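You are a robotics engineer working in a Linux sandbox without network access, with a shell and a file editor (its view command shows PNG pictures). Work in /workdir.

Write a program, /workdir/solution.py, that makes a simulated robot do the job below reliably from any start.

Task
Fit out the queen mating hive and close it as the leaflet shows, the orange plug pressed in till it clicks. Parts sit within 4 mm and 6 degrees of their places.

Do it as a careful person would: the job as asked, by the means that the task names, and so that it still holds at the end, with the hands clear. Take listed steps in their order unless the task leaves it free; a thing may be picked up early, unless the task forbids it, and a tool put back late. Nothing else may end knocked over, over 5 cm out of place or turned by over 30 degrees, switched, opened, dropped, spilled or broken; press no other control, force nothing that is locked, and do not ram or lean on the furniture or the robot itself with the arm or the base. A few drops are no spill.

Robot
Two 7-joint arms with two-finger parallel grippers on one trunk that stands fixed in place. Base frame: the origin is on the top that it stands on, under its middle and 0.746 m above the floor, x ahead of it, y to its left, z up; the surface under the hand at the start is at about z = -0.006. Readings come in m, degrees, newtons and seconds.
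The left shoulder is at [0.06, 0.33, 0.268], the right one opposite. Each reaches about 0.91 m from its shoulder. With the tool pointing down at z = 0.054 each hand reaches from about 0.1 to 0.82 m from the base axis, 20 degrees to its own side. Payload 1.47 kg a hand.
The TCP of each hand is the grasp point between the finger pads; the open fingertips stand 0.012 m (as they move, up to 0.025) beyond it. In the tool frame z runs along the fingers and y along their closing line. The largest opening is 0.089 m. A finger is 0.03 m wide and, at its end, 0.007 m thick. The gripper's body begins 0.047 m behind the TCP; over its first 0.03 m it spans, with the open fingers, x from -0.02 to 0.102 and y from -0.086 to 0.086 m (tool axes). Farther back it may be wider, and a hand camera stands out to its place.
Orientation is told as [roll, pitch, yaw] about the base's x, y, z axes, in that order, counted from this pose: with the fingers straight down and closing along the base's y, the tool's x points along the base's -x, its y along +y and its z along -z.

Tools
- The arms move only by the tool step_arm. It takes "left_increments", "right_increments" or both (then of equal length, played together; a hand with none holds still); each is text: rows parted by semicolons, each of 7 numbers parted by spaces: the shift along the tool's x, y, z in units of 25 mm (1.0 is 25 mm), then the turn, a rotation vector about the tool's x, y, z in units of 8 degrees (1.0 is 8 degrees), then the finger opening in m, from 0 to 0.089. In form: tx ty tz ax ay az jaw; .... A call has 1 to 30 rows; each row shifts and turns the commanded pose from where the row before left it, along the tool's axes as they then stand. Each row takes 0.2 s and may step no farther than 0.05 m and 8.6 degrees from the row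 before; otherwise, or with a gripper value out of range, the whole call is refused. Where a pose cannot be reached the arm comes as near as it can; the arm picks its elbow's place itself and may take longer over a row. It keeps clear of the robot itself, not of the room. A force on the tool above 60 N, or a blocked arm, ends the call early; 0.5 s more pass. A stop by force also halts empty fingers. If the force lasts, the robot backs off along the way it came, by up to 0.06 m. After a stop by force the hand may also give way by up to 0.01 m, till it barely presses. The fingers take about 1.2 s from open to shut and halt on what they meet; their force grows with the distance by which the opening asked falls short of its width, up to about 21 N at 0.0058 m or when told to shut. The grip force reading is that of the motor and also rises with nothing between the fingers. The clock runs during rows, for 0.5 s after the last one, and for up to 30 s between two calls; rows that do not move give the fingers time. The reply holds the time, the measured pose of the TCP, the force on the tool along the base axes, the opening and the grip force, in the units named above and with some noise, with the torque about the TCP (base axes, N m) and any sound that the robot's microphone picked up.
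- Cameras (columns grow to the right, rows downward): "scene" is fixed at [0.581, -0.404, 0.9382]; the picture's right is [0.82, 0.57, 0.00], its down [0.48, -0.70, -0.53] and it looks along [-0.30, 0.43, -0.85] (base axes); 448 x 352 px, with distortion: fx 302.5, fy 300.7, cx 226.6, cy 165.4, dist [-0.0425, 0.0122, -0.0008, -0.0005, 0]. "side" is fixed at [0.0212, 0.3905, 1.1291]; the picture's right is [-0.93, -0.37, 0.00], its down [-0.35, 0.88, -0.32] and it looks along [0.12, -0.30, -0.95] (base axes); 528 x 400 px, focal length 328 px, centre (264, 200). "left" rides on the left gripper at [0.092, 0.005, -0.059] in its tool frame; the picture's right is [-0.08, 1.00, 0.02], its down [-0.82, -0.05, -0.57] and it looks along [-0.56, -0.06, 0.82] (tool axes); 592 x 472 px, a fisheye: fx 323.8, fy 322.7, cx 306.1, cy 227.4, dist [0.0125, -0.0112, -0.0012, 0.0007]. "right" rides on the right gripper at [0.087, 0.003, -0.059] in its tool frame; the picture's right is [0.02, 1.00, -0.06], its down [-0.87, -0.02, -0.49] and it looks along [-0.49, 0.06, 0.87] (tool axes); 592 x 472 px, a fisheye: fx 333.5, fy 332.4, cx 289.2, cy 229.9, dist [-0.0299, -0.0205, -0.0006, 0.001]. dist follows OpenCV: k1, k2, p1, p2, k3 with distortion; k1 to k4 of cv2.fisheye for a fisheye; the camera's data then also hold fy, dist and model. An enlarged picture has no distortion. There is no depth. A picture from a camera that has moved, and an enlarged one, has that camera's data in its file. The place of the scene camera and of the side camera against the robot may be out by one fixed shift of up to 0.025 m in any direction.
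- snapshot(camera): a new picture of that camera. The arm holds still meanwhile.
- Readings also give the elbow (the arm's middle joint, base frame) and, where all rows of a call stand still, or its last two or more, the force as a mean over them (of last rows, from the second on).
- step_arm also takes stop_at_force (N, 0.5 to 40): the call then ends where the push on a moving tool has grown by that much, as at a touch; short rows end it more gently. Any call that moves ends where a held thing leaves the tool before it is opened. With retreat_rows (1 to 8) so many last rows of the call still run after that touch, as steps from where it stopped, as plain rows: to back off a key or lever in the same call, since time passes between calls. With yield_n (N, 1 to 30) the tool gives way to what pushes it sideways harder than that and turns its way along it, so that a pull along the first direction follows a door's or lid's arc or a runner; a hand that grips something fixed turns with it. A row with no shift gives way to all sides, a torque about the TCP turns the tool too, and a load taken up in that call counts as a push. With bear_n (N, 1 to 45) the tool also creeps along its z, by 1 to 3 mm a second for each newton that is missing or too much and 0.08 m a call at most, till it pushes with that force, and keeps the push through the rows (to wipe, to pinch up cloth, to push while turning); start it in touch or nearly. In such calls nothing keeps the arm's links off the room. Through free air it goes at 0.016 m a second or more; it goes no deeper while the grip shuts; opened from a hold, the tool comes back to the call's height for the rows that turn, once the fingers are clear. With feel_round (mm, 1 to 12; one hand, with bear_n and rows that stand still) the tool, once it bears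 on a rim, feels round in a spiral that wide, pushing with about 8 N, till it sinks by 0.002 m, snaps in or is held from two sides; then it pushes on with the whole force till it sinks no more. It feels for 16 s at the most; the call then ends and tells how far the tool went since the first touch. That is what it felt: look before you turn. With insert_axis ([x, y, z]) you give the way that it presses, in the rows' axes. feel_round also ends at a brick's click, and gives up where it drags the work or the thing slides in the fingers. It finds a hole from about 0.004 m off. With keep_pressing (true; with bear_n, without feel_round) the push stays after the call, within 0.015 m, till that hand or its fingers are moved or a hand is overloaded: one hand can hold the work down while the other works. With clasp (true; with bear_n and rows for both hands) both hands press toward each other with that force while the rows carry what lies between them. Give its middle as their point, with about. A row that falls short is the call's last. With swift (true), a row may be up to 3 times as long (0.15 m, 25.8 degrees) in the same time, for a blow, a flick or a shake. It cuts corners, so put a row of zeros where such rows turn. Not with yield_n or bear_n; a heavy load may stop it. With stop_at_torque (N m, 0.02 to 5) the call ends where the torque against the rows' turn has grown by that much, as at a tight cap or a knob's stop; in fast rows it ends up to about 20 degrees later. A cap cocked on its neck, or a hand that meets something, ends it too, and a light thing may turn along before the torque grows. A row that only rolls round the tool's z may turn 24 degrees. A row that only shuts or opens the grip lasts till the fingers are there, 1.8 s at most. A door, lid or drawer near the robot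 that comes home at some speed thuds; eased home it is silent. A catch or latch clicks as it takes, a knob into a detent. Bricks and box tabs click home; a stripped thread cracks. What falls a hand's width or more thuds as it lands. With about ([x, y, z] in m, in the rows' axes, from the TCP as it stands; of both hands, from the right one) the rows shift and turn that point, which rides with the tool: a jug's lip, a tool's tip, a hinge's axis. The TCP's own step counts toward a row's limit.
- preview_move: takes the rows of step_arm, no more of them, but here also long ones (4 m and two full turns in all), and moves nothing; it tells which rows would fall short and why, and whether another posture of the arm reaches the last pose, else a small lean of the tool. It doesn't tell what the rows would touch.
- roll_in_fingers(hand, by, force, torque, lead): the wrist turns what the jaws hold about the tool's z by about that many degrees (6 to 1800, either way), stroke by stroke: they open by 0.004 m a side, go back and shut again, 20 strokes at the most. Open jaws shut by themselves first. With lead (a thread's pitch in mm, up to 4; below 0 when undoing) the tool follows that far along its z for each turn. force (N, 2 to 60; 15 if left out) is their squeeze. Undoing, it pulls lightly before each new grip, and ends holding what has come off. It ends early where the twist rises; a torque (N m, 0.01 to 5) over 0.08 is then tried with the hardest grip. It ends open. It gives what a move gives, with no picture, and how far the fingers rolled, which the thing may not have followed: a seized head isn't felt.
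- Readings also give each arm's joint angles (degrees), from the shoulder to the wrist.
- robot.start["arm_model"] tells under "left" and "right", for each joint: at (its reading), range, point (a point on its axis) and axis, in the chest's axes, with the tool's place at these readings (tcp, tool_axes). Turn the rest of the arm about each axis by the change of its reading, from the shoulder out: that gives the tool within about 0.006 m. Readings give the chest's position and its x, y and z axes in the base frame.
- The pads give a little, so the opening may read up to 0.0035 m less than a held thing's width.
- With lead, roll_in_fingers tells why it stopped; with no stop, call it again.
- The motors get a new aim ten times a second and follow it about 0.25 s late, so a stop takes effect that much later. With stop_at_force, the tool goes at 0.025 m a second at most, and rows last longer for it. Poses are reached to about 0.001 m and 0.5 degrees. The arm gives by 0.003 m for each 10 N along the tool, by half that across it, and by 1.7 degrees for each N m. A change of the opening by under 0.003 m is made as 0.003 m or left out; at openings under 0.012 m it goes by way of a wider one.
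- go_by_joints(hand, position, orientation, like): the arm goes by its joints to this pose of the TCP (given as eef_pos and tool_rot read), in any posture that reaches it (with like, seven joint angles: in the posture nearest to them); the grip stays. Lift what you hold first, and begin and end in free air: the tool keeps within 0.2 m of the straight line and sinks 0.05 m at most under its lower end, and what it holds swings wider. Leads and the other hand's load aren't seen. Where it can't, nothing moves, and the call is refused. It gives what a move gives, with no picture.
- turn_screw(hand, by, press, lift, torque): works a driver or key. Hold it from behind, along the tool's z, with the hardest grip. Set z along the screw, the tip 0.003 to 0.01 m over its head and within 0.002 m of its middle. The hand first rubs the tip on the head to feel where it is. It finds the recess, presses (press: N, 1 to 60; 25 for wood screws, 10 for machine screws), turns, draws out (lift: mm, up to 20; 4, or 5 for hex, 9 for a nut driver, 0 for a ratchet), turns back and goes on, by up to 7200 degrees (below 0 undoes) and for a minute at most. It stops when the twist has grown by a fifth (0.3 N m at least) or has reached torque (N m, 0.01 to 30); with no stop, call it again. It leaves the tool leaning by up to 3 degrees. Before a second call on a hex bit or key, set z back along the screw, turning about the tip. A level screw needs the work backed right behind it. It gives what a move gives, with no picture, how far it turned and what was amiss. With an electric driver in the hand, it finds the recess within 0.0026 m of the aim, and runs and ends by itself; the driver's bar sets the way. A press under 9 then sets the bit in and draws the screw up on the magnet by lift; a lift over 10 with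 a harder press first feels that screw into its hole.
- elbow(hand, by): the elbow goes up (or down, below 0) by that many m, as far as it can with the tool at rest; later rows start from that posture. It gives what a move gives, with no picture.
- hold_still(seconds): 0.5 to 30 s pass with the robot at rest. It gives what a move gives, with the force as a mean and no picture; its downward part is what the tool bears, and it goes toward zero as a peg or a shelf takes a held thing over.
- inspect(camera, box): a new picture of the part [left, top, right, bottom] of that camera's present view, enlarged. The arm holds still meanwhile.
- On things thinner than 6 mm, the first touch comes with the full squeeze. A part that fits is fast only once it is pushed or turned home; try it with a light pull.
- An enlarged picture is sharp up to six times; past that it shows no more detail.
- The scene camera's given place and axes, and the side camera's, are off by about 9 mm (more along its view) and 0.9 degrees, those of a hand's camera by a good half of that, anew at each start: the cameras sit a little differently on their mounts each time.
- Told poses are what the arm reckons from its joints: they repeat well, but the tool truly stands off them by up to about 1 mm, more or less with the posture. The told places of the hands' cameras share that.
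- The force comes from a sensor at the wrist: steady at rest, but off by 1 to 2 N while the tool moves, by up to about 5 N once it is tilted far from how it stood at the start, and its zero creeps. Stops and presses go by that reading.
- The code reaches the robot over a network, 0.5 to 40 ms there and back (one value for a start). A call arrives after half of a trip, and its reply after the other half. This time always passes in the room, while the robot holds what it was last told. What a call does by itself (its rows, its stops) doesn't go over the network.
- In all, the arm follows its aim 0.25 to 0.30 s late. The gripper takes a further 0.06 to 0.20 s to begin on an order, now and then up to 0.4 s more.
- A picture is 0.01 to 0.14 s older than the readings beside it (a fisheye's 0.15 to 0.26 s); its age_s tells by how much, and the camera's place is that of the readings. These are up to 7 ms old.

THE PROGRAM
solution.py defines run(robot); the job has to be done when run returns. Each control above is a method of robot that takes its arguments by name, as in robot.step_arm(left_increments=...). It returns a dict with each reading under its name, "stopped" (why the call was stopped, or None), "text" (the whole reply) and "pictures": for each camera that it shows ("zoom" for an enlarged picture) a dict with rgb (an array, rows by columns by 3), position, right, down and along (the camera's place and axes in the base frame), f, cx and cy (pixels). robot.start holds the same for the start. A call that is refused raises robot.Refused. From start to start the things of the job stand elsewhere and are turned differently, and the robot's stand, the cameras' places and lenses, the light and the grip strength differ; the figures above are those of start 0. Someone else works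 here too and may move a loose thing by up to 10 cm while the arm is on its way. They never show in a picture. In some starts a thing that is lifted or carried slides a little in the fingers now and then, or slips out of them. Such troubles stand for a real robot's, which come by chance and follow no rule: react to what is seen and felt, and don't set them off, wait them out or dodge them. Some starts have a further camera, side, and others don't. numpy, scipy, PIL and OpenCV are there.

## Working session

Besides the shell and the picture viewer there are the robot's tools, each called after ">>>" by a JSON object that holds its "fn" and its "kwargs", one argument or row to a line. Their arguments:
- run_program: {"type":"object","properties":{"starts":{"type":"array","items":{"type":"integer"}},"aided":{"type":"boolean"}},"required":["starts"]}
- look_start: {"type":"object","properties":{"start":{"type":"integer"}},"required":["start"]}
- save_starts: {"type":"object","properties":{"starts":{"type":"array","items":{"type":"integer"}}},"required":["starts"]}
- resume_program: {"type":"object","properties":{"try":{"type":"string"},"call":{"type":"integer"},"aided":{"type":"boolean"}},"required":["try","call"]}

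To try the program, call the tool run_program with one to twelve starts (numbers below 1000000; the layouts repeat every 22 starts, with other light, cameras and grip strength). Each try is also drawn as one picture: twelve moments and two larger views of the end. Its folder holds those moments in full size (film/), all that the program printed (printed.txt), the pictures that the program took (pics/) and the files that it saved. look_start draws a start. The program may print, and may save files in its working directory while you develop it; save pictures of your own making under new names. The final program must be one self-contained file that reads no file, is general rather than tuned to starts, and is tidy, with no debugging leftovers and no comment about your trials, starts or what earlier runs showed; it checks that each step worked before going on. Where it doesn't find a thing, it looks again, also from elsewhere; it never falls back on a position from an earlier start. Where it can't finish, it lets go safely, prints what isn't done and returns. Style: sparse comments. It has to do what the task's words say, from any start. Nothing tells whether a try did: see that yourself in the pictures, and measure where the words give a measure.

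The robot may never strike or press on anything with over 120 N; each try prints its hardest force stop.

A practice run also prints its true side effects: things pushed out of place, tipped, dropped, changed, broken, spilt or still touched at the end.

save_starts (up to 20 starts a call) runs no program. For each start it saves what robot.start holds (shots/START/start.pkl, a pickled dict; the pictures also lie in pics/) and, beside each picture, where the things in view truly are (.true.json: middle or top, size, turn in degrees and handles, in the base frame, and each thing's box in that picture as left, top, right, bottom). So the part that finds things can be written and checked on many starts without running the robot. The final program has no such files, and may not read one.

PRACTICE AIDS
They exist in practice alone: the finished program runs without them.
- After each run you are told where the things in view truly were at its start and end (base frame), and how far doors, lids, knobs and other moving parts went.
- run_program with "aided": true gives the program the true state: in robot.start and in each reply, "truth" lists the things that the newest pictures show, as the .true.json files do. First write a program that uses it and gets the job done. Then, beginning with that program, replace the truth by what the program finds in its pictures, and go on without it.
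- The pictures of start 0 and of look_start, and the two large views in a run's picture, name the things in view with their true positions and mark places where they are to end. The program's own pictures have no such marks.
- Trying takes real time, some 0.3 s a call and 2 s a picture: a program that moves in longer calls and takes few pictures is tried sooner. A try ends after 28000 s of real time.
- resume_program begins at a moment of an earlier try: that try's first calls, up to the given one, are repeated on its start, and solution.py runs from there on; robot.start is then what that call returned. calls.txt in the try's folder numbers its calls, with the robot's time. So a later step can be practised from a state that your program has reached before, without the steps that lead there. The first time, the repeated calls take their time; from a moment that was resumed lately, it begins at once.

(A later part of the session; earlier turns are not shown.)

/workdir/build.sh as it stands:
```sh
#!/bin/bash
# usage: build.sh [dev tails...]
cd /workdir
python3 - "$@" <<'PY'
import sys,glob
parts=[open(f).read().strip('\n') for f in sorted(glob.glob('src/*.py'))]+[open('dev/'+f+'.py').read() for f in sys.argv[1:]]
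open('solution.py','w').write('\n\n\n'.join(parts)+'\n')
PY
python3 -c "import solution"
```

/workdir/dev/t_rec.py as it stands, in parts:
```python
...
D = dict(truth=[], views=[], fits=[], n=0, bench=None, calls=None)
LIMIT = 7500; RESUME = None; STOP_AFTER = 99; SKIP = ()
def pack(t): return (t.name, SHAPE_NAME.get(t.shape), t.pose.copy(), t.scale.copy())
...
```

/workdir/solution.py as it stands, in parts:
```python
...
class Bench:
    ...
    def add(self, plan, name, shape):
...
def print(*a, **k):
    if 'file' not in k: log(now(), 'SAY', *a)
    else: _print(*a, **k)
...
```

```bash
cd /workdir; cat src/g_hand.py src/h_job.py
```

```text
# ---------------------------------------------------------------- handling parts

DRIFT, UP_OR_DOWN = (5, 5, 0, 0, 0, 2), (5, 5, 12, 4, 4, 4)
FREE_WEIGHT, RUBBING = 1.6, 4.8
NECK = 0.079
GIVE = np.array([0.15, 0.15, 0.43]) * MM
NUDGES = [(0, 0, 0), (0, 1.3, 0), (0, -1.3, 0), (1.4, 0, 0.6), (-1.4, 0, 0.6), (-1.4, 0, -0.6), (1.4, 0, -0.6),
          (0, 2.5, 0), (0, -2.5, 0)]


def grasp(bench, arm, part, grip):
    """Goes down from above the part and shuts the fingers on it; gives the force reading of the empty hand."""
    part.missed.append(grip.pose)
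    spread = UP_OR_DOWN if part.pinched else ANYHOW if part.host else ON_TABLE
    for jaw in (max(OPEN, grip.width + PLAY), grip.width + PLAY):
        view = arm.look(part.middle, part.radius + 0.02)
        if not bench.track(part, [view], spread) and view.covers(part):
            raise Lost(part)
        arm.jaw, goal = jaw, part.pose @ grip.pose
        if arm.feel(backed(goal, 0.04), 7, 0.01):
            raise Lost(part, "has something in its way")
    if not arm.feel(goal, 4, 0.004):
        arm.settle(goal)
    unladen = arm.weigh()
    if norm((arm.pose - goal)[:3, 3]) < 0.0035:
        arm.set_jaw(0)
    if abs(arm.gap - grip.width) > 0.004 or arm.gap < SHUT:
        arm.set_jaw(jaw)
        arm.line(backed(goal, 0.04), 0.01)
        raise Lost(part, "is not between the fingers")
    part.missed.pop()
    arm.held, arm.load, arm.grip = part, part.put(inv(arm.pose) @ part.pose), grip
    return unladen


def take(bench, part, move):
    arm, start, giver, hardest = move.arm, move.start, move.start.giver, move.start.pull
    if giver:
        if part.host is not giver.arm:
            take(bench, part, giver)
        bench.send(giver.arm, giver.end.joints)
    elif start.helper:
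        hardest *= np.clip(bear_down(bench, start.helper, HOLD_DOWN, 0.024) / HOLD_DOWN, 0.5, 1)
    else:
        bench.park(arm.other)
    arm.travel(start.hover, bench.no_go())
    part.home = part.pose
    if part.pinched:
        pull_free(bench, arm, part, move.grip, hardest)
    else:
        unladen = grasp(bench, arm, part, move.grip)
        if part.host is bench.stand and part.shape in HANGING and not draw_out(bench, arm, part, unladen):
            part.pinched = True
            raise Failed(f"the {part.name} is pinched in the stand")
    part.host, part.pinched = arm, False
    if giver:
        let_go(giver.arm, 0.06)
        giver.arm.set_jaw(OPEN)
    arm.feel(shift(z=0.015) @ arm.pose, 8, 0.004)
    arm.rise(max(arm.links(start.hover)[3][2, 3] - arm.pose[2, 3], 0), 0.015)
    if start.helper:
        arm.other.rise(0.04, 0.005)
        arm.other.sidestep(bench.no_go())
        arm.other.set_jaw(OPEN)


def depth_in(stand, arm):
    """How deep the held part still is between the stand's rails."""
    return stand.at(z=100)[2, 3] - arm.borne().bottom


def stand_lift(bench, arm):
    """How far the stand has come up with the held part."""
    stand, hand = bench.stand, arm.pose[:3, 3]
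    views = [arm.look(hand, 1)]
    seen = fit(stand.put(shift(z=0.006) @ stand.pose), views, (12, 12, 9, 4, 4, 4),
               [*bench.obstacles(stand), arm.borne()], shift(*hand))
    lift = (carry(seen.pose @ inv(stand.pose), hand) - hand)[2] if seen.score > SEEN else 0
    if lift < 0.005:
        bench.track(stand, views, (12, 12, 0, 0, 0, 4), shift(*hand), PLAIN[STAND])
    return lift


def draw_out(bench, arm, part, unladen):
    """Lifts a part out of the stand; tells whether that worked, or else sets it back.

    If the rails pinch just a frame's neck, the stand's weight strips them off."""
    def hangs_free(seconds):
        return (unladen - arm.weigh(seconds))[2] < (RUBBING if part.pinched else FREE_WEIGHT)

    step, too_high = 0.003, 0
    while not too_high and ((depth := depth_in(bench.stand, arm)) > 0 or step < 0.012):
        arm.rise(step, 0.004)
        if hangs_free(0.5):
            step = min(2 * step, 0.024)
            if step == 0.012 and (lift := stand_lift(bench, arm)) > 0.005:
                too_high = lift
        elif not (part.shape is FRAME and depth > NECK * part.scale[2] and any(hangs_free(10) for _ in range(30))):
            too_high = step
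    if too_high:
        arm.rise(-too_high, 0.002)
        arm.borne()
    return not too_high


def pull_free(bench, arm, part, grip, hardest):
    """Draws a pinched part up stroke by stroke, with a fresh grip for each, since it creeps out of the fingers."""
    depths = []
    while len(depths) < 3 or depths[-1] < depths[-3] - 0.002:
        unladen = grasp(bench, arm, part, grip)
        depths.append(depth_in(bench.stand, arm))
        if pull_steadily(bench, arm, unladen, hardest) and draw_out(bench, arm, part, unladen):
            return
        let_go(arm)
    raise Jammed(f"the {part.name} sticks fast between the stand's rails")


def pull_steadily(bench, arm, unladen, hardest):
    """One stroke: the hand rises a little whenever the pull has eased, and yields to twist.

    So a stand that tips is never lifted far. Tells whether the part has come loose."""
    course, hardest = arm.pose, np.clip(hardest, 3, 0.6 * arm.squeeze)
    last_stroke, peak, effort = depth_in(bench.stand, arm) < 0.018, 0, 0
    while (depth_in(bench.stand, arm) > 0.012 or last_stroke) and effort < 5000:
        pull = unladen - arm.force
        effort += 5 * max(pull[2], 2)
        if pull[2] > np.clip(peak, 1.9, hardest) - 0.7:
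            arm.wait(5)
            continue
        course = about(course[:3, 3], turn(z=3 * np.trunc(arm.torque[2] / 0.6))) @ course
        arm.line(shift(*(-pull * GIVE)[:2], arm.pose[2, 3] - course[2, 3] + 0.0015) @ course)
        peak = (unladen - arm.weigh(2))[2]
        if peak < min(pull[2] + 0.35, RUBBING):
            return True
    return False


def bear_down(bench, down, force, reach):
    """Sets the shut fingers down and pushes on till the force is reached or something clicks; gives the force."""
    arm = down.arm
    bench.send(arm, down.hover)
    arm.set_jaw(0)
    arm.line(shift(z=0.012) @ down.pose, 0.01)
    unladen, clicks = arm.weigh(), arm.clicks
    if not arm.feel(shift(z=-0.012) @ down.pose, 4, 0.002):
        raise Failed("the fingers met nothing to press on")
    for _ in np.arange(0, reach, 0.0015):
        push = arm.force - unladen
        if push[2] > force or arm.clicks > clicks:
            break
        arm.line(shift(*(push * GIVE)[:2], -0.0015) @ arm.pose)
    return (arm.force - unladen)[2]


def drag_clear(bench, part):
    for down, way in itertools.islice(drags(bench, part), 1):
        bear_down(bench, down, 3, 0.003)
        down.arm.feel(shift(*way) @ down.arm.pose, 8, 0.005)


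def let_go(arm, back=0.0):
    """Opens the fingers a little and slides them off, upward or straight back."""
    arm.held = arm.load = None
    arm.set_jaw(release_gap(arm.grip))
    arm.line(arm.pose @ (shift(z=-back) if back else shift(*arm.pose[2, :3] * [0.035, 0, 0.035])), 0.005)


def lift_clear(bench, arm):
    """Lets go of anything but a carried part, and lifts the hand over all that stands on the table."""
    if arm.jaw == 0 and arm.gap > SHUT and not (arm.held and arm.held.host is arm):
        let_go(arm)
    for _ in range(3):
        hand = arm.balls(arm.joints, arm.gap, arm.load)[0]
        lacking = bench.level + 0.17 - (hand[:, 2] - hand[:, 3]).min()
        if lacking > 0.003:
            arm.feel(shift(z=lacking) @ arm.pose, 6, 0.005)
    if not arm.load:
        arm.set_jaw(OPEN)


def back_off(bench):
    for arm in sorted(bench.arms, key=lambda arm: -arm.gap):
        with suppress(Failed):
            lift_clear(bench, arm)


def track_hosts(bench, host, views):
    """Brings the box, and the part in it that has the seat, up to date; gives what of them is missing."""
    def shows(thing, least):
        return any(bench.track(thing, [view], DRIFT, least=least) for view in views)

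    missing = None if host is bench.table or shows(bench.box, PLAIN[BOX]) else bench.box
    if host.host is bench.box:
        return None if shows(host, SURE) or shows(host, 0.27) else missing or host
    return missing


def slips(grip):
    """The ways in which a part may come to hang in the fingers: a knob rolls and sags, a bar slides along."""
    shifts = [shift(x=x * MM) for x in range(-26, 27, 13)]
    if grip.spin > 5:
        shifts = [turn(x=sag) @ turn(z=roll * grip.spin) for sag in (-9, 0, 9) for roll in (-2, 0, 2)]
    return [turn(y=swing) @ shift(z=-0.004) @ way for swing in range(-52, 53, 13) for way in shifts]


def track_load(bench, arm, views):
    """Finds how the load sits in the fingers; a hand's own camera sees a hanging part only edge-on."""
    def fitted(pose, sag):
        spread = (1, 1, 1, sag, 0.4, spin) if edge_on else (7, 1, 7, sag, 8, spin)
        return fit(part.put(pose), views, spread, bench.others(part), part.pose @ spot)

    part, spot, spin = arm.borne(), arm.grip.spot, arm.grip.spin
    edge_on = part.shape in HANGING and len(views) == 1
    seen = fitted(part.pose, 1.5)
    if seen.score < (LIKELY if len(views) == 1 else SURE) and not edge_on:
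        found = [fitted(pose, 5) for pose in part.pose @ spot @ slips(arm.grip) @ inv(spot)]
        best = max(found, key=lambda guess: guess.score)
        seen = best if best.score > seen.score + 0.07 else seen
    if seen.score > 0.18:
        part.pose, arm.load = seen.pose, part.put(inv(arm.pose) @ seen.pose)
    part.score = seen.score


def sight(bench, move, eyes):
    """Looks at the load and its seat; gives what of the seat's bearers is missing."""
    views = [eye.look((move.host.pose @ move.seat)[:3, 3] * [1, 1, 0] + (bench.level + 0.13) * UP, 0.2) for eye in eyes]
    move.arm.borne()
    missing = track_hosts(bench, move.host, views)
    for view in views[1:]:
        bench.register(view)
    track_load(bench, move.arm, views)
    slip = move.grip.pose @ move.arm.load.pose
    if lean(slip) > 18 or norm(((slip - shift()) @ move.grip.spot)[:3, 3]) > 0.018:
        raise Failed(f"the {move.arm.held.name} has shifted in the fingers")
    return missing


def over_seat(move, height, nudge=NUDGES[0]):
    return shift(z=height) @ move.host.at(*nudge[:2]) @ move.seat @ turn(z=nudge[2]) @ inv(move.arm.load.pose)


def altitude(move):
    return move.arm.pose[2, 3] - over_seat(move, 0)[2, 3]


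def lower(move, height, slack):
    """Lowers the load to this height over its seat. Where it catches on a rim, it is slid aside till it goes on."""
    caught, would_swing = None, move.arm.held.shape is FLOAT
    for nudge in NUDGES[:1] if would_swing else NUDGES:
        if caught:
            move.arm.feel(over_seat(move, caught - 0.0007, nudge), 8, 0.001)
        if not move.arm.feel(over_seat(move, height or -0.005, np.divide(nudge, 2)), 2.5, 0.0025):
            return height > 0
        if altitude(move) < max(slack, height + min(slack, 0.0025)):
            return True
        if not caught or altitude(move) < caught - 0.004:
            caught = altitude(move)
    return False


def put(bench, part, move, stages, slack):
    """Lowers the part into its seat, looking and correcting at each of the stages: heights over the seat."""
    def call_onlooker():
        if arm.other not in eyes and move.host is not bench.table:
            bench.onlooker(arm.other, part)
            eyes.append(arm.other)

    arm, eyes = move.arm, [move.arm]
    bench.send(arm, move.end.hover)
    if sight(bench, move, eyes) or part.score < LIKELY:
        call_onlooker()
        if missing := sight(bench, move, eyes):
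            raise Lost(missing)
    for height in (np.clip(altitude(move), stages[0], stages[0] + 0.025), stages[0]):
        arm.feel(over_seat(move, height), 4, 0.01)
    for stage, below in zip(stages, [*stages[1:], move.drop]):
        for _ in range(3):
            sight(bench, move, eyes)
            arm.settle(over_seat(move, stage))
            if lower(move, below, slack):
                break
            arm.line(over_seat(move, stage), 0.005)
            call_onlooker()
        else:
            raise Blocked(f"the {part.name} does not go in")
    if part.shape is LID and move.host is bench.box:
        # Against the end of the rim, the lid leaves the most room for the crown board.
        arm.feel(over_seat(move, altitude(move) + 0.001, (1.6, 0, 0)), 3, 0.001)
    part.pose, part.host = move.host.pose @ move.seat, None if move.host is bench.table else bench.box
    let_go(arm)
    arm.jaw = OPEN
    arm.line(backed(arm.pose, 0.04), 0.02)
    if part.host:
        views = [eye.look(part.middle, part.radius + 0.04) for eye in eyes]
        track_hosts(bench, move.host, views)
        if not bench.track(part, views, UP_OR_DOWN, least=PLAIN[part.shape]):
            raise Lost(part)


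def seated(part, host, seats):
    """Whether the part is in one of the seats. The plug stands proud till it is pressed; the boards must lie flat."""
    proud, tilt = 0.011 if part.shape is PLUG else 0.003, 1.6 if part.shape in (LID, CROWN) else 5
    for seat in seats if part.host is (host.host or host) else ():
        place = part.put(host.pose @ seat)
        miss, askew = part.middle - place.middle, inv(place.pose) @ part.pose
        if norm(miss[:2]) < 0.0035 and miss[2] < proud and norm(rotvec(askew)) < 5 and lean(askew) < tilt:
            return True
    return False
# ---------------------------------------------------------------- the job

# In mm: each part's place in its host, the heights over it to look from, and how far above it it may be let go.
# Symmetry is the turn after which the part is the same.
Step = namedtuple("Step", "name place stages slack symmetry host", defaults=(180, "box"))
STEPS = [
    Step("feeder", (75.4, 0, 12.8), (120,), 5),
    *(Step("float", (0, y, 3), (116,), 5, 90, "feeder") for y in (28.2, -28.2)),
    Step("excluder", (41, 0, 13), (120, 21), 4.5),
    *(Step("frame", (x, 0, 19), (114, 21), 4.5) for x in FRAME_X),
    Step("lid", (76.4, 0, 118), (11,), 1.7),
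    Step("crown board", (-34.4, 0, 118), (13,), 1.7),
    Step("plug", (0, 0, -20), (32,), 12, 30, "crown board"),
    Step("roof", (0, 0, 100), (32,), 8),
]


def find_again(bench, thing, host, seat):
    if thing is bench.box:
        bench.seek(thing)
    elif thing.host not in bench.arms:
        bench.recover(thing, host, seat)
    thing.pinched &= thing.host is bench.stand


def press_plug(bench, plug):
    def clicked():
        return any(arm.clicks for arm in bench.arms)

    for down in presses(bench, plug.world((0, 0, PLUG.height)), bench.obstacles(plug))[:2]:
        with suppress(Failed):
            bear_down(bench, down, 10 if clicked() else 52, 0.05)
        back_off(bench)
        if clicked():
            return
    raise Lost(plug, "did not click")


def seats_for(bench, step):
    host = next(thing for thing in bench.things if thing.name == step.host)
    return host, [shift(*host.scale * MM * step.place) @ turn(z=yaw) for yaw in range(0, 360, step.symmetry)]


def refit_knocked(bench):
    """Looks over the box, and puts back what has been knocked out of its seat."""
    views = bench.close_ups(bench.box.world((0, 0, 110)), 0.17)
    bench.track(bench.box, views, DRIFT, least=PLAIN[BOX])
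    for part, step in bench.fitted.items():
        seen = bench.track(part, views, (12, 6, 6, 2, 2, 6), part.at(z=part.shape.height), PLAIN[part.shape])
        if seen and not seated(part, *seats_for(bench, step)) and best_move(bench, part, *seats_for(bench, step)):
            fit_part(bench, part, bench.fitted.pop(part))
            return


def fit_part(bench, part, step):
    host, seats = seats_for(bench, step)
    stages, slack = (np.multiply(value, host.scale[0] * MM) for value in (step.stages, step.slack))
    trouble, troubles = None, []
    for _ in range(18):
        lies_badly = len(troubles) % 4 == 3 and not part.host and lean(part.pose) > 20
        try:
            if isinstance(trouble, Lost):
                find_again(bench, trouble.thing, host, seats[0])
            elif isinstance(trouble, Blocked):
                refit_knocked(bench)
            elif not lies_badly and (move := plan_move(bench, part, host, seats)):
                if part.host is not move.arm:
                    take(bench, part, move)
                put(bench, part, move, *((stages, slack) if move.host is host else ([0.01], 0.005)))
            else:
                if part.bottom < bench.level + 0.005 and part.score > SURE:
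                    drag_clear(bench, part)
                raise Lost(part, "cannot be gripped where it lay")
            if seated(part, host, seats) and not isinstance(trouble, Slipped):
                if part.shape is PLUG:
                    press_plug(bench, part)
                bench.fitted[part] = step
                return
            trouble = None
        except Failed as failure:
            trouble = failure
            troubles.append(str(trouble))
            print(f"{step.name}: {trouble}")
            back_off(bench)
            if troubles.count(str(trouble)) >= trouble.times:
                break
    raise Failed(f"the {step.name} could not be put in its place")


def clear_hands(bench):
    """Sets down whatever is still held, and parks the arms."""
    for arm in 3 * bench.arms:
        back_off(bench)
        if part := arm.held:
            seats = [*free_seats(bench, part), *free_seats(bench, part, righted=False)]
            if move := best_move(bench, part, bench.table, seats):
                with suppress(Failed):
                    put(bench, part, move, [0.04], 0.04)
    back_off(bench)
    for arm in bench.arms:
        with suppress(Failed):
            bench.park(arm)


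def run(robot):
    bench = Bench(robot)
    try:
        bench.survey()
        for step in STEPS:
            part = next(thing for thing in bench.things if thing.name == step.name and thing not in bench.fitted)
            fit_part(bench, part, step)
    except Failed as trouble:
        undone = [step.name for step in STEPS if step not in bench.fitted.values()]
        print(f"Stopped: {trouble}. Not done: {', '.join(undone)}.")
    clear_hands(bench)
```

```bash
cd /workdir; ls runs/035_start249; head -c 1500 runs/035_start249/calls.txt; echo; grep -c leant runs/035_start249/*.txt; ls runs/035_start249/pics | wc -l; df -h . | tail -1; ./build.sh; awk 'length>120' solution.py | wc -l; wc -l solution.py; python3 -m pyflakes solution.py 2>&1 | head; python3 - <<'E'
import re,ast
s=open('/workdir/solution.py').read()
t=ast.parse(s)
names=set()
for n in ast.walk(t):
    if isinstance(n,(ast.FunctionDef,ast.ClassDef)): names.add(n.name)
    if isinstance(n,ast.Name) and isinstance(n.ctx,ast.Store): names.add(n.id)
    if isinstance(n,ast.Attribute) and isinstance(n.ctx,ast.Store): names.add(n.attr)
    if isinstance(n,ast.arg): names.add(n.arg)
    if isinstance(n,ast.alias): names.add(n.asname or n.name)
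print([n for n in names if len(re.findall(r'\b'+n+r'\b',s))<2])
E
```

```text
calls.txt
film
film.png
moves.txt
out.txt
pics
printed.txt
rec.pkl
solution.py
state0.pkl
state1.pkl
state10.pkl
state11.pkl
state2.pkl
state3.pkl
state4.pkl
state5.pkl
state6.pkl
state7.pkl
state8.pkl
state9.pkl
1 2.0 s go_by_joints
2 3.8 s go_by_joints
3 5.8 s go_by_joints
4 7.5 s go_by_joints
5 12.1 s go_by_joints
6 13.1 s hold_still
7 13.1 s snapshot
8 15.6 s go_by_joints
9 18.1 s go_by_joints
10 19.1 s hold_still
11 19.1 s snapshot
12 20.7 s go_by_joints
13 21.8 s hold_still
14 21.8 s snapshot
15 23.4 s go_by_joints
16 24.4 s hold_still
17 24.5 s snapshot
18 26.5 s go_by_joints
19 29.0 s go_by_joints
20 33.5 s go_by_joints
21 34.5 s hold_still
22 34.5 s snapshot
23 36.3 s go_by_joints
24 37.3 s hold_still
25 37.3 s snapshot
26 39.7 s go_by_joints
27 40.7 s hold_still
28 40.7 s snapshot
29 43.0 s go_by_joints
30 44.0 s hold_still
31 44.1 s snapshot
32 52.2 s go_by_joints
33 54.6 s go_by_joints
34 55.6 s hold_still
35 55.6 s inspect
36 58.0 s go_by_joints
37 59.0 s hold_still
38 59.1 s inspect
39 61.3 s go_by_joints
40 63.5 s go_by_joints
41 64.5 s hold_still
42 64.5 s inspect
43 66.9 s go_by_joints
44 69.2 s go_by_joints
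45 70.2 s hold_still
46 70.2 s inspect
47 73.2 s go_by_joints
48 74.3 s hold_still
49 74.3 s snapshot
50 76.5 s go_by_joints
51 79.3 s go_by_joints
52 81.3 s go_by_joints
53 83.1 s go_by_joints
54 84.2 s hold_still
55 84.2 s inspect
56 86.1 s go_by_joints
57 87.2 s hold_still
58 87.2 s inspect
59 89.1 s go_by_joints
60 91.5 s go_by_joints
61 92.5 s hold_still
62 92.5 s inspect
63 95.0 s go_by_joints
64 96.7 s go_by_joints
65 97.7 s hold_still
66 97.7 s inspect
67 100.8 s go_by_joints
68 101.8 s hold_still
69 101.8 s inspect
70 134.5 s go_by_joints
71 137.2 s go_by
runs/035_start249/calls.txt:0
runs/035_start249/moves.txt:25
runs/035_start249/out.txt:0
runs/035_start249/printed.txt:0
380
/dev/vda        252G   13G   69G  16% /
0
1921 solution.py
python3.13: No module named pyflakes
['run']
```

```bash
cd /workdir; sed -i 's/^LIMIT = 7500/LIMIT = 7200/' dev/t_rec.py; ./build.sh t_common t_rec
```

```text
(no output)
```

>>> {"fn": "run_program", "kwargs": {
  "starts": [330,331,335,336,338,341,342,343,348,351]
}}

```text
start 330: the program ran to its end; ended at 1004 s after 457 calls; force stops 0; side effects: none; picture: runs/037_start330/film.png
truly, at the start (base frame, m): blue hive box middle [0.348, 0.046, 0.057], turned -175.0 degrees; comb frame middle [0.43, -0.218, 0.058], turned 74.0 degrees; comb frame middle [0.417, -0.266, 0.058], turned 74.0 degrees; comb frame middle [0.404, -0.313, 0.058], turned 74.0 degrees; comb frame middle [0.39, -0.361, 0.058], turned -93.0 degrees; wire queen excluder middle [0.443, -0.173, 0.055], turned -106.0 degrees; white syrup feeder middle [0.021, -0.202, 0.046], turned 87.0 degrees; cork float middle [0.234, -0.27, 0.043], turned 162.0 degrees; cork float middle [0.091, 0.03, 0.043], turned 145.0 degrees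; crown board middle [0.205, 0.497, 0.009], turned 151.0 degrees; narrow feeder lid middle [0.301, 0.321, 0.009], turned 116.0 degrees; hive roof middle [0.518, 0.447, 0.036], turned -120.0 degrees; orange queen cell plug middle [0.391, 0.198, 0.005], turned -162.0 degrees; frame stand middle [0.417, -0.265, 0.042], turned -106.0 degrees; plug block middle [0.285, 0.184, 0.012], turned -98.0 degrees; leaflet middle [0.665, -0.087, 0.131], turned -91.0 degrees
truly, at the end (base frame, m): blue hive box middle [0.348, 0.046, 0.057], turned -175.0 degrees; comb frame middle [0.43, -0.218, 0.058], turned 74.0 degrees; comb frame middle [0.417, -0.266, 0.058], turned 74.0 degrees; comb frame middle [0.404, -0.313, 0.058], turned 74.0 degrees; comb frame middle [0.39, -0.361, 0.058], turned -93.0 degrees; wire queen excluder middle [0.443, -0.173, 0.055], turned -106.0 degrees; white syrup feeder middle [0.148, -0.133, 0.02], turned -65.0 degrees; cork float middle [0.234, -0.27, 0.043], turned 162.0 degrees; cork float middle [0.093, 0.041, 0.043], turned 148.0 degrees; crown board middle [0.205, 0.497, 0.009], turned 151.0 degrees; narrow feeder lid middle [0.301, 0.321, 0.009], turned 116.0 degrees; hive roof middle [0.518, 0.447, 0.036], turned -120.0 degrees; orange queen cell plug middle [0.391, 0.198, 0.005], turned -162.0 degrees

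start 331: the program ran to its end; ended at 5229 s after 1726 calls; force stops 0; side effects: none; picture: runs/037_start331/film.png
truly, at the start (base frame, m): blue hive box middle [0.346, -0.07, 0.059], turned -2.0 degrees; comb frame middle [0.387, -0.376, 0.062], turned 87.0 degrees; comb frame middle [0.386, -0.426, 0.062], turned -105.0 degrees; comb frame middle [0.384, -0.476, 0.062], turned 88.0 degrees; comb frame middle [0.382, -0.525, 0.062], turned -101.0 degrees; wire queen excluder middle [0.389, -0.329, 0.059], turned -92.0 degrees; white syrup feeder middle [0.546, -0.232, 0.048], turned 173.0 degrees; cork float middle [0.305, -0.218, 0.044], turned 66.0 degrees; cork float middle [0.182, -0.185, 0.044], turned -35.0 degrees; crown board middle [0.354, 0.4, 0.009], turned 109.0 degrees; narrow feeder lid middle [0.285, 0.21, 0.009], turned 0.0 degrees; hive roof middle [0.482, 0.173, 0.037], turned 179.0 degrees; orange queen cell plug middle [0.54, -0.096, 0.005], turned -50.0 degrees; frame stand middle [0.385, -0.425, 0.045], turned -92.0 degrees; plug block middle [0.29, 0.078, 0.014], turned -72.0 degrees
truly, at the end (base frame, m): blue hive box middle [0.346, -0.07, 0.059], turned -2.0 degrees; comb frame middle [0.364, -0.056, 0.064], turned 178.0 degrees; comb frame middle [0.292, -0.053, 0.064], turned 178.0 degrees; comb frame middle [0.257, -0.053, 0.064], turned 178.0 degrees; comb frame middle [0.328, -0.054, 0.064], turned 178.0 degrees; wire queen excluder middle [0.39, -0.056, 0.061], turned -2.0 degrees; white syrup feeder middle [0.425, -0.058, 0.06], turned 178.0 degrees; cork float middle [0.426, -0.028, 0.062], turned -92.0 degrees; cork float middle [0.424, -0.087, 0.062], turned -2.0 degrees; crown board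 middle [0.309, -0.054, 0.133], turned 178.0 degrees; narrow feeder lid middle [0.427, -0.058, 0.133], turned -2.0 degrees; hive roof middle [0.346, -0.056, 0.142], turned -2.0 degrees; orange queen cell plug middle [0.309, -0.054, 0.12], turned 63.0 degrees; frame stand middle [0.387, -0.426, 0.045], turned -91.0 degrees

start 335: the program ran to its end; ended at 2768 s after 1137 calls; force stops 0; side effects: none; picture: runs/037_start335/film.png
truly, at the start (base frame, m): blue hive box middle [0.433, 0.032, 0.064], turned -178.0 degrees; comb frame middle [0.357, -0.174, 0.065], turned 92.0 degrees; comb frame middle [0.359, -0.224, 0.065], turned 92.0 degrees; comb frame middle [0.361, -0.275, 0.065], turned 92.0 degrees; comb frame middle [0.362, -0.325, 0.065], turned 92.0 degrees; wire queen excluder middle [0.356, -0.126, 0.062], turned -88.0 degrees; white syrup feeder middle [0.139, 0.111, 0.053], turned -4.0 degrees; cork float middle [0.244, -0.007, 0.049], turned -135.0 degrees; cork float middle [0.169, -0.38, 0.049], turned 109.0 degrees; crown board middle [0.212, 0.518, 0.015], turned -127.0 degrees; narrow feeder lid middle [0.345, 0.357, 0.015], turned -96.0 degrees; hive roof middle [0.521, 0.345, 0.042], turned -93.0 degrees; orange queen cell plug middle [0.388, 0.26, 0.008], turned -86.0 degrees; frame stand middle [0.359, -0.223, 0.051], turned -88.0 degrees; plug block middle [0.3, 0.257, 0.018], turned -90.0 degrees; leaflet middle [0.738, 0.067, 0.142], turned -96.0 degrees
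truly, at the end (base frame, m): blue hive box middle [0.433, 0.032, 0.064], turned -178.0 degrees; comb frame middle [0.417, 0.015, 0.069], turned 2.0 degrees; comb frame middle [0.488, 0.017, 0.069], turned 2.0 degrees; comb frame middle [0.452, 0.017, 0.069], turned 2.0 degrees; comb frame middle [0.522, 0.019, 0.069], turned -178.0 degrees; wire queen excluder middle [0.392, 0.014, 0.066], turned -179.0 degrees; white syrup feeder middle [0.357, 0.015, 0.065], turned 1.0 degrees; cork float middle [0.357, -0.014, 0.067], turned 0.0 degrees; cork float middle [0.357, 0.043, 0.067], turned -89.0 degrees; crown board middle [0.468, 0.018, 0.137], turned -179.0 degrees; narrow feeder lid middle [0.354, 0.014, 0.137], turned -178.0 degrees; hive roof middle [0.434, 0.016, 0.145], turned -178.0 degrees

start 336: the program ran to its end; ended at 4803 s after 1669 calls; force stops 0; side effects: none; picture: runs/037_start336/film.png
truly, at the start (base frame, m): blue hive box middle [0.354, -0.139, 0.06], turned 1.0 degrees; comb frame middle [0.387, -0.388, 0.057], turned 88.0 degrees; comb frame middle [0.385, -0.435, 0.057], turned 88.0 degrees; comb frame middle [0.383, -0.483, 0.057], turned 88.0 degrees; comb frame middle [0.381, -0.53, 0.057], turned 91.0 degrees; wire queen excluder middle [0.388, -0.343, 0.057], turned -92.0 degrees; white syrup feeder middle [0.529, -0.369, 0.049], turned 12.0 degrees; cork float middle [0.262, -0.378, 0.045], turned 24.0 degrees; cork float middle [0.121, -0.542, 0.045], turned 54.0 degrees; crown board middle [0.279, 0.275, 0.01], turned -86.0 degrees; narrow feeder lid middle [0.304, 0.088, 0.01], turned 8.0 degrees; hive roof middle [0.473, 0.181, 0.037], turned -98.0 degrees; orange queen cell plug middle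 [0.163, 0.206, 0.005], turned 103.0 degrees; frame stand middle [0.385, -0.434, 0.043], turned -92.0 degrees; leaflet middle [0.689, -0.134, 0.128], turned -93.0 degrees; plug block middle [0.229, 0.033, 0.015], turned -88.0 degrees
truly, at the end (base frame, m): blue hive box middle [0.356, -0.138, 0.06], turned 1.0 degrees; comb frame middle [0.3, -0.124, 0.066], turned 1.0 degrees; comb frame middle [0.264, -0.124, 0.066], turned -178.0 degrees; comb frame middle [0.373, -0.121, 0.066], turned 1.0 degrees; comb frame middle [0.338, -0.123, 0.066], turned 1.0 degrees; wire queen excluder middle [0.4, -0.121, 0.063], turned -178.0 degrees; white syrup feeder middle [0.438, -0.12, 0.061], turned 1.0 degrees; cork float middle [0.437, -0.152, 0.063], turned -89.0 degrees; cork float middle [0.438, -0.091, 0.063], turned 92.0 degrees; crown board middle [0.317, -0.122, 0.136], turned -179.0 degrees; narrow feeder lid middle [0.438, -0.12, 0.136], turned 2.0 degrees; hive roof middle [0.356, -0.122, 0.144], turned -179.0 degrees; orange queen cell plug middle [0.317, -0.122, 0.123], turned -58.0 degrees; frame stand middle [0.419, -0.419, 0.043], turned -70.0 degrees

start 338: the program ran to its end; ended at 7200 s after 1881 calls; force stops 0; side effects: hive frame3 is still touched; picture: runs/037_start338/film.png
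truly, at the start (base frame, m): blue hive box middle [0.429, -0.199, 0.065], turned -30.0 degrees; comb frame middle [0.466, -0.461, 0.065], turned 93.0 degrees; comb frame middle [0.467, -0.509, 0.065], turned 91.0 degrees; comb frame middle [0.467, -0.557, 0.065], turned 91.0 degrees; comb frame middle [0.467, -0.613, 0.065], turned 96.0 degrees; wire queen excluder middle [0.466, -0.416, 0.062], turned -89.0 degrees; white syrup feeder middle [0.194, -0.457, 0.054], turned -13.0 degrees; cork float middle [0.419, -0.697, 0.05], turned -9.0 degrees; cork float middle [0.147, -0.565, 0.05], turned 19.0 degrees; crown board middle [0.305, 0.137, 0.016], turned -94.0 degrees; narrow feeder lid middle [0.131, 0.06, 0.015], turned -128.0 degrees; hive roof middle [0.497, 0.133, 0.043], turned -105.0 degrees; orange queen cell plug middle [0.197, -0.181, 0.009], turned 4.0 degrees; frame stand middle [0.467, -0.508, 0.049], turned -89.0 degrees; plug block middle [0.268, -0.038, 0.021], turned 41.0 degrees; leaflet middle [0.726, -0.179, 0.13], turned -85.0 degrees
truly, at the end (base frame, m): blue hive box middle [0.429, -0.2, 0.065], turned -31.0 degrees; comb frame middle [0.452, -0.195, 0.07], turned 149.0 degrees; comb frame middle [0.469, -0.503, 0.065], turned 91.0 degrees; comb frame middle [0.47, -0.551, 0.065], turned 91.0 degrees; comb frame middle [0.47, -0.607, 0.073], turned 96.0 degrees; wire queen excluder middle [0.474, -0.209, 0.067], turned -31.0 degrees; white syrup feeder middle [0.504, -0.228, 0.066], turned -30.0 degrees; cork float middle [0.521, -0.202, 0.068], turned 60.0 degrees; cork float middle [0.488, -0.253, 0.068], turned 60.0 degrees; crown board middle [0.305, 0.137, 0.016], turned -94.0 degrees; narrow feeder lid middle [0.131,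 0.06, 0.015], turned -128.0 degrees; hive roof middle [0.497, 0.133, 0.043], turned -105.0 degrees; orange queen cell plug middle [0.197, -0.181, 0.009], turned 4.0 degrees; frame stand middle [0.469, -0.502, 0.049], turned -89.0 degrees

start 341: the program ran to its end; ended at 3536 s after 1190 calls; force stops 0; side effects: none; picture: runs/037_start341/film.png
truly, at the start (base frame, m): blue hive box middle [0.367, 0.168, 0.057], turned -85.0 degrees; comb frame middle [0.477, -0.098, 0.058], turned 89.0 degrees; comb frame middle [0.477, -0.145, 0.058], turned 89.0 degrees; comb frame middle [0.476, -0.193, 0.058], turned 89.0 degrees; comb frame middle [0.475, -0.24, 0.058], turned 89.0 degrees; wire queen excluder middle [0.478, -0.053, 0.055], turned -91.0 degrees; white syrup feeder middle [0.276, -0.126, 0.046], turned -43.0 degrees; cork float middle [0.163, 0.049, 0.043], turned -171.0 degrees; cork float middle [0.348, -0.282, 0.043], turned 79.0 degrees; crown board middle [0.08, 0.594, 0.009], turned 101.0 degrees; narrow feeder lid middle [0.164, 0.181, 0.009], turned -67.0 degrees; hive roof middle [0.526, 0.538, 0.036], turned -159.0 degrees; orange queen cell plug middle [0.197, 0.474, 0.003], turned 140.0 degrees; frame stand middle [0.477, -0.144, 0.046], turned -91.0 degrees; plug block middle [0.225, 0.336, 0.014], turned -88.0 degrees; leaflet middle [0.685, 0.161, 0.134], turned -86.0 degrees
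truly, at the end (base frame, m): blue hive box middle [0.367, 0.167, 0.057], turned -85.0 degrees; comb frame middle [0.378, 0.221, 0.062], turned 95.0 degrees; comb frame middle [0.376, 0.254, 0.062], turned -85.0 degrees; comb frame middle [0.385, 0.153, 0.062], turned 95.0 degrees; comb frame middle [0.381, 0.186, 0.062], turned 95.0 degrees; wire queen excluder middle [0.386, 0.127, 0.059], turned -85.0 degrees; white syrup feeder middle [0.388, 0.093, 0.058], turned 94.0 degrees; cork float middle [0.417, 0.094, 0.06], turned 4.0 degrees; cork float middle [0.36, 0.092, 0.06], turned 94.0 degrees; crown board middle [0.379, 0.202, 0.128], turned -85.0 degrees; hive roof middle [0.383, 0.168, 0.136], turned 95.0 degrees; orange queen cell plug middle [0.379, 0.202, 0.116], turned -15.0 degrees

start 342: the program ran to its end; ended at 4792 s after 1615 calls; force stops 0; side effects: none; picture: runs/037_start342/film.png
truly, at the start (base frame, m): blue hive box middle [0.346, 0.044, 0.057], turned -88.0 degrees; comb frame middle [0.454, -0.208, 0.058], turned 91.0 degrees; comb frame middle [0.455, -0.258, 0.058], turned 91.0 degrees; comb frame middle [0.456, -0.308, 0.058], turned 91.0 degrees; comb frame middle [0.456, -0.358, 0.058], turned 91.0 degrees; wire queen excluder middle [0.454, -0.161, 0.055], turned -89.0 degrees; white syrup feeder middle [0.095, -0.196, 0.046], turned 38.0 degrees; cork float middle [0.279, -0.228, 0.043], turned -62.0 degrees; cork float middle [0.536, -0.475, 0.043], turned 89.0 degrees; crown board middle [0.251, 0.404, 0.009], turned -27.0 degrees; narrow feeder lid middle [0.124, 0.037, 0.009], turned -11.0 degrees; hive roof middle [0.489, 0.378, 0.036], turned -78.0 degrees; orange queen cell plug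 middle [0.467, 0.169, 0.005], turned 165.0 degrees; frame stand middle [0.455, -0.257, 0.045], turned -89.0 degrees; plug block middle [0.272, 0.218, 0.012], turned -76.0 degrees; leaflet middle [0.711, -0.011, 0.127], turned -91.0 degrees
truly, at the end (base frame, m): blue hive box middle [0.346, 0.043, 0.057], turned -88.0 degrees; comb frame middle [0.362, 0.028, 0.062], turned 92.0 degrees; comb frame middle [0.359, 0.096, 0.062], turned 93.0 degrees; comb frame middle [0.357, 0.13, 0.062], turned -88.0 degrees; wire queen excluder middle [0.363, 0.002, 0.059], turned -87.0 degrees; white syrup feeder middle [0.365, -0.033, 0.058], turned 92.0 degrees; cork float middle [0.392, -0.033, 0.06], turned 3.0 degrees; cork float middle [0.337, -0.035, 0.06], turned 2.0 degrees; crown board middle [0.36, 0.078, 0.129], turned 93.0 degrees; narrow feeder lid middle [0.364, -0.034, 0.129], turned 92.0 degrees; hive roof middle [0.362, 0.045, 0.137], turned 93.0 degrees

start 343: the program ran to its end; ended at 2728 s after 1198 calls; force stops 0; side effects: none; picture: runs/037_start343/film.png
truly, at the start (base frame, m): blue hive box middle [0.349, 0.11, 0.057], turned -1.0 degrees; comb frame middle [0.37, -0.16, 0.055], turned 91.0 degrees; comb frame middle [0.365, -0.21, 0.055], turned -97.0 degrees; comb frame middle [0.361, -0.25, 0.055], turned 83.0 degrees; comb frame middle [0.357, -0.292, 0.055], turned 79.0 degrees; wire queen excluder middle [0.375, -0.112, 0.055], turned -96.0 degrees; white syrup feeder middle [0.086, -0.198, 0.046], turned -147.0 degrees; cork float middle [0.163, 0.087, 0.042], turned 84.0 degrees; cork float middle [0.218, -0.081, 0.042], turned 84.0 degrees; crown board middle [0.239, 0.46, 0.007], turned -91.0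 degrees; narrow feeder lid middle [0.519, 0.146, 0.007], turned -1.0 degrees; hive roof middle [0.491, 0.415, 0.035], turned -95.0 degrees; orange queen cell plug middle [0.344, 0.278, 0.002], turned 42.0 degrees; frame stand middle [0.365, -0.209, 0.04], turned -96.0 degrees; plug block middle [0.269, 0.324, 0.01], turned -89.0 degrees
truly, at the end (base frame, m): blue hive box middle [0.349, 0.11, 0.057], turned -1.0 degrees; comb frame middle [0.367, 0.125, 0.063], turned -1.0 degrees; comb frame middle [0.257, 0.128, 0.063], turned -1.0 degrees; comb frame middle [0.294, 0.127, 0.063], turned -1.0 degrees; comb frame middle [0.33, 0.127, 0.063], turned -2.0 degrees; wire queen excluder middle [0.393, 0.125, 0.06], turned 179.0 degrees; white syrup feeder middle [0.432, 0.126, 0.059], turned 179.0 degrees; cork float middle [0.433, 0.096, 0.061], turned -1.0 degrees; cork float middle [0.434, 0.154, 0.061], turned 89.0 degrees; crown board middle [0.312, 0.127, 0.134], turned 179.0 degrees; narrow feeder lid middle [0.433, 0.125, 0.134], turned -1.0 degrees; hive roof middle [0.351, 0.127, 0.143], turned 178.0 degrees

start 348: the program ran to its end; ended at 2711 s after 1119 calls; force stops 0; side effects: hive plug block was pushed out of place; picture: runs/037_start348/film.png
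truly, at the start (base frame, m): blue hive box middle [0.314, -0.146, 0.06], turned -97.0 degrees; comb frame middle [0.425, -0.407, 0.055], turned -91.0 degrees; comb frame middle [0.424, -0.456, 0.055], turned -91.0 degrees; comb frame middle [0.423, -0.505, 0.055], turned -91.0 degrees; comb frame middle [0.422, -0.554, 0.055], turned -91.0 degrees; wire queen excluder middle [0.427, -0.361, 0.058], turned -91.0 degrees; white syrup feeder middle [0.493, -0.221, 0.049], turned -117.0 degrees; cork float middle [0.253, -0.316, 0.046], turned -102.0 degrees; cork float middle [0.187, -0.424, 0.046], turned -103.0 degrees; crown board middle [0.203, 0.306, 0.012], turned -81.0 degrees; narrow feeder lid middle [0.499, -0.028, 0.012], turned -34.0 degrees; hive roof middle [0.575, 0.278, 0.038], turned 109.0 degrees; orange queen cell plug middle [0.495, 0.071, 0.005], turned -112.0 degrees; frame stand middle [0.424, -0.455, 0.046], turned -91.0 degrees; leaflet middle [0.685, -0.194, 0.136], turned -98.0 degrees; plug block middle [0.258, 0.077, 0.015], turned -71.0 degrees
truly, at the end (base frame, m): blue hive box middle [0.314, -0.146, 0.06], turned -97.0 degrees; comb frame middle [0.333, -0.129, 0.066], turned 83.0 degrees; comb frame middle [0.341, -0.06, 0.066], turned -98.0 degrees; comb frame middle [0.337, -0.095, 0.066], turned 83.0 degrees; comb frame middle [0.327, -0.166, 0.066], turned 83.0 degrees; wire queen excluder middle [0.325, -0.191, 0.063], turned 83.0 degrees; white syrup feeder middle [0.32, -0.227, 0.062], turned -97.0 degrees; cork float middle [0.293, -0.226, 0.063], turned -6.0 degrees; cork float middle [0.351, -0.232, 0.063], turned -95.0 degrees; crown board middle [0.334, -0.114, 0.134], turned -97.0 degrees; narrow feeder lid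 middle [0.319, -0.228, 0.134], turned 83.0 degrees; hive roof middle [0.331, -0.149, 0.142], turned -97.0 degrees; frame stand middle [0.426, -0.447, 0.046], turned -91.0 degrees

start 351: the program ran to its end; ended at 2555 s after 1225 calls; force stops 0; side effects: none; picture: runs/037_start351/film.png
truly, at the start (base frame, m): blue hive box middle [0.39, -0.041, 0.058], turned 13.0 degrees; comb frame middle [0.508, -0.283, 0.062], turned 96.0 degrees; comb frame middle [0.514, -0.34, 0.061], turned 92.0 degrees; comb frame middle [0.514, -0.387, 0.062], turned -87.0 degrees; comb frame middle [0.516, -0.435, 0.061], turned 92.0 degrees; wire queen excluder middle [0.508, -0.248, 0.057], turned -88.0 degrees; white syrup feeder middle [0.122, -0.108, 0.047], turned 156.0 degrees; cork float middle [0.291, -0.479, 0.044], turned -150.0 degrees; cork float middle [0.351, -0.562, 0.044], turned -162.0 degrees; crown board middle [0.209, 0.395, 0.009], turned -3.0 degrees; narrow feeder lid middle [0.136, 0.119, 0.009], turned -16.0 degrees; hive roof middle [0.511, 0.252, 0.036], turned -85.0 degrees; orange queen cell plug middle [0.151, -0.025, 0.005], turned -107.0 degrees; plug block middle [0.274, 0.1, 0.012], turned -98.0 degrees; frame stand middle [0.511, -0.339, 0.045], turned -88.0 degrees
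truly, at the end (base frame, m): blue hive box middle [0.391, -0.04, 0.058], turned 12.0 degrees; comb frame middle [0.3, -0.044, 0.064], turned -168.0 degrees; comb frame middle [0.369, -0.029, 0.064], turned -168.0 degrees; comb frame middle [0.335, -0.036, 0.064], turned 13.0 degrees; comb frame middle [0.405, -0.021, 0.064], turned -168.0 degrees; wire queen excluder middle [0.43, -0.016, 0.061], turned 12.0 degrees; white syrup feeder middle [0.465, -0.01, 0.06], turned -168.0 degrees; cork float middle [0.461, 0.019, 0.061], turned -168.0 degrees; cork float middle [0.472, -0.041, 0.061], turned -168.0 degrees; crown board middle [0.352, -0.034, 0.132], turned 13.0 degrees; narrow feeder lid middle [0.466, -0.007, 0.132], turned 12.0 degrees; hive roof middle [0.388, -0.026, 0.14], turned -168.0 degrees; orange queen cell plug middle [0.352, -0.034, 0.119], turned 65.0 degrees
```

```bash
cd /workdir; for s in 330 331 335 336 338 341 342 343 348 351; do echo == $s; grep -E "SAY|Trace|LEANT|TIME" runs/037_start$s/out.txt | cut -c1-150 | head -24; done
```

```text
== 330
 263 #144 SAY feeder: the feeder slipped out of the fingers
 347 #179 SAY feeder: the feeder cannot be gripped where it lay
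 430 #215 SAY feeder: the feeder is not between the fingers
 511 #244 SAY feeder: the feeder cannot be gripped where it lay
 656 #309 SAY feeder: the feeder is not between the fingers
 734 #339 SAY feeder: the feeder is not between the fingers
 814 #372 SAY feeder: the feeder is not between the fingers
 895 #402 SAY feeder: the feeder cannot be gripped where it lay
 982 #438 SAY feeder: the feeder is not between the fingers
 990 #441 SAY Stopped: the feeder could not be put in its place. Not done: feeder, float, float, excluder, frame, frame, frame, frame, lid, crown boar
== 331
 183 #95 SAY feeder: the feeder slipped out of the fingers
 275 #138 SAY feeder: the feeder slipped out of the fingers
 508 #264 SAY excluder: the excluder is pinched in the stand
4564 #1387 SAY frame: the frame cannot be gripped where it lay
4733 #1480 SAY plug: the plug is not between the fingers
4821 #1514 SAY plug: the plug is not between the fingers
4908 #1549 SAY plug: the plug is not between the fingers
4985 #1579 SAY plug: the plug cannot be gripped where it lay
== 335
 383 #225 SAY excluder: the excluder is pinched in the stand
2652 #1066 SAY roof: the roof is not where it was
== 336
 534 #306 SAY float: the float is not between the fingers
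 661 #368 SAY excluder: the excluder is pinched in the stand
4045 #1172 SAY frame: the frame is not where it was
4467 #1453 SAY lid: the lid is not where it was
== 338
 371 #214 SAY excluder: the excluder is pinched in the stand
6940 #1705 SAY excluder: the excluder does not go in
7200 #1881 TIME UP
== 341
 380 #207 SAY excluder: the excluder is pinched in the stand
== 342
 282 #157 SAY float: the float slipped out of the fingers
 434 #234 SAY excluder: the excluder is pinched in the stand
4146 #1241 SAY frame: the frame slipped out of the fingers
4241 #1287 SAY frame: the frame slipped out of the fingers
4319 #1323 SAY frame: the frame is not between the fingers
4388 #1354 SAY frame: the frame is not between the fingers
== 343
 391 #214 SAY excluder: the excluder is pinched in the stand
1897 #640 SAY excluder: the left arm has no clear way
1902 #643 SAY excluder: the left arm has no clear way
1906 #646 SAY excluder: the left arm has no clear way
1910 #649 SAY excluder: the left arm has no clear way
1915 #652 SAY excluder: the left arm has no clear way
2068 #757 SAY frame: the frame is not between the fingers
2394 #970 SAY lid: the lid has shifted in the fingers
2434 #996 SAY lid: the lid does not go in
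== 348
 326 #183 SAY excluder: the excluder is pinched in the stand
2246 #848 SAY crown board: the crown board is not where it was
2332 #882 SAY crown board: the crown board slipped out of the fingers
2554 #1015 SAY roof: the box is not where it was
2607 #1048 SAY roof: the box is not where it was
== 351
 267 #145 SAY feeder: the feeder slipped out of the fingers
 518 #277 SAY excluder: the excluder is pinched in the stand
2090 #954 SAY crown board: the crown board has shifted in the fingers
2133 #981 SAY crown board: the crown board does not go in
2198 #1016 SAY crown board: the crown board is not where it was
2364 #1106 SAY plug: the plug slipped out of the fingers
```

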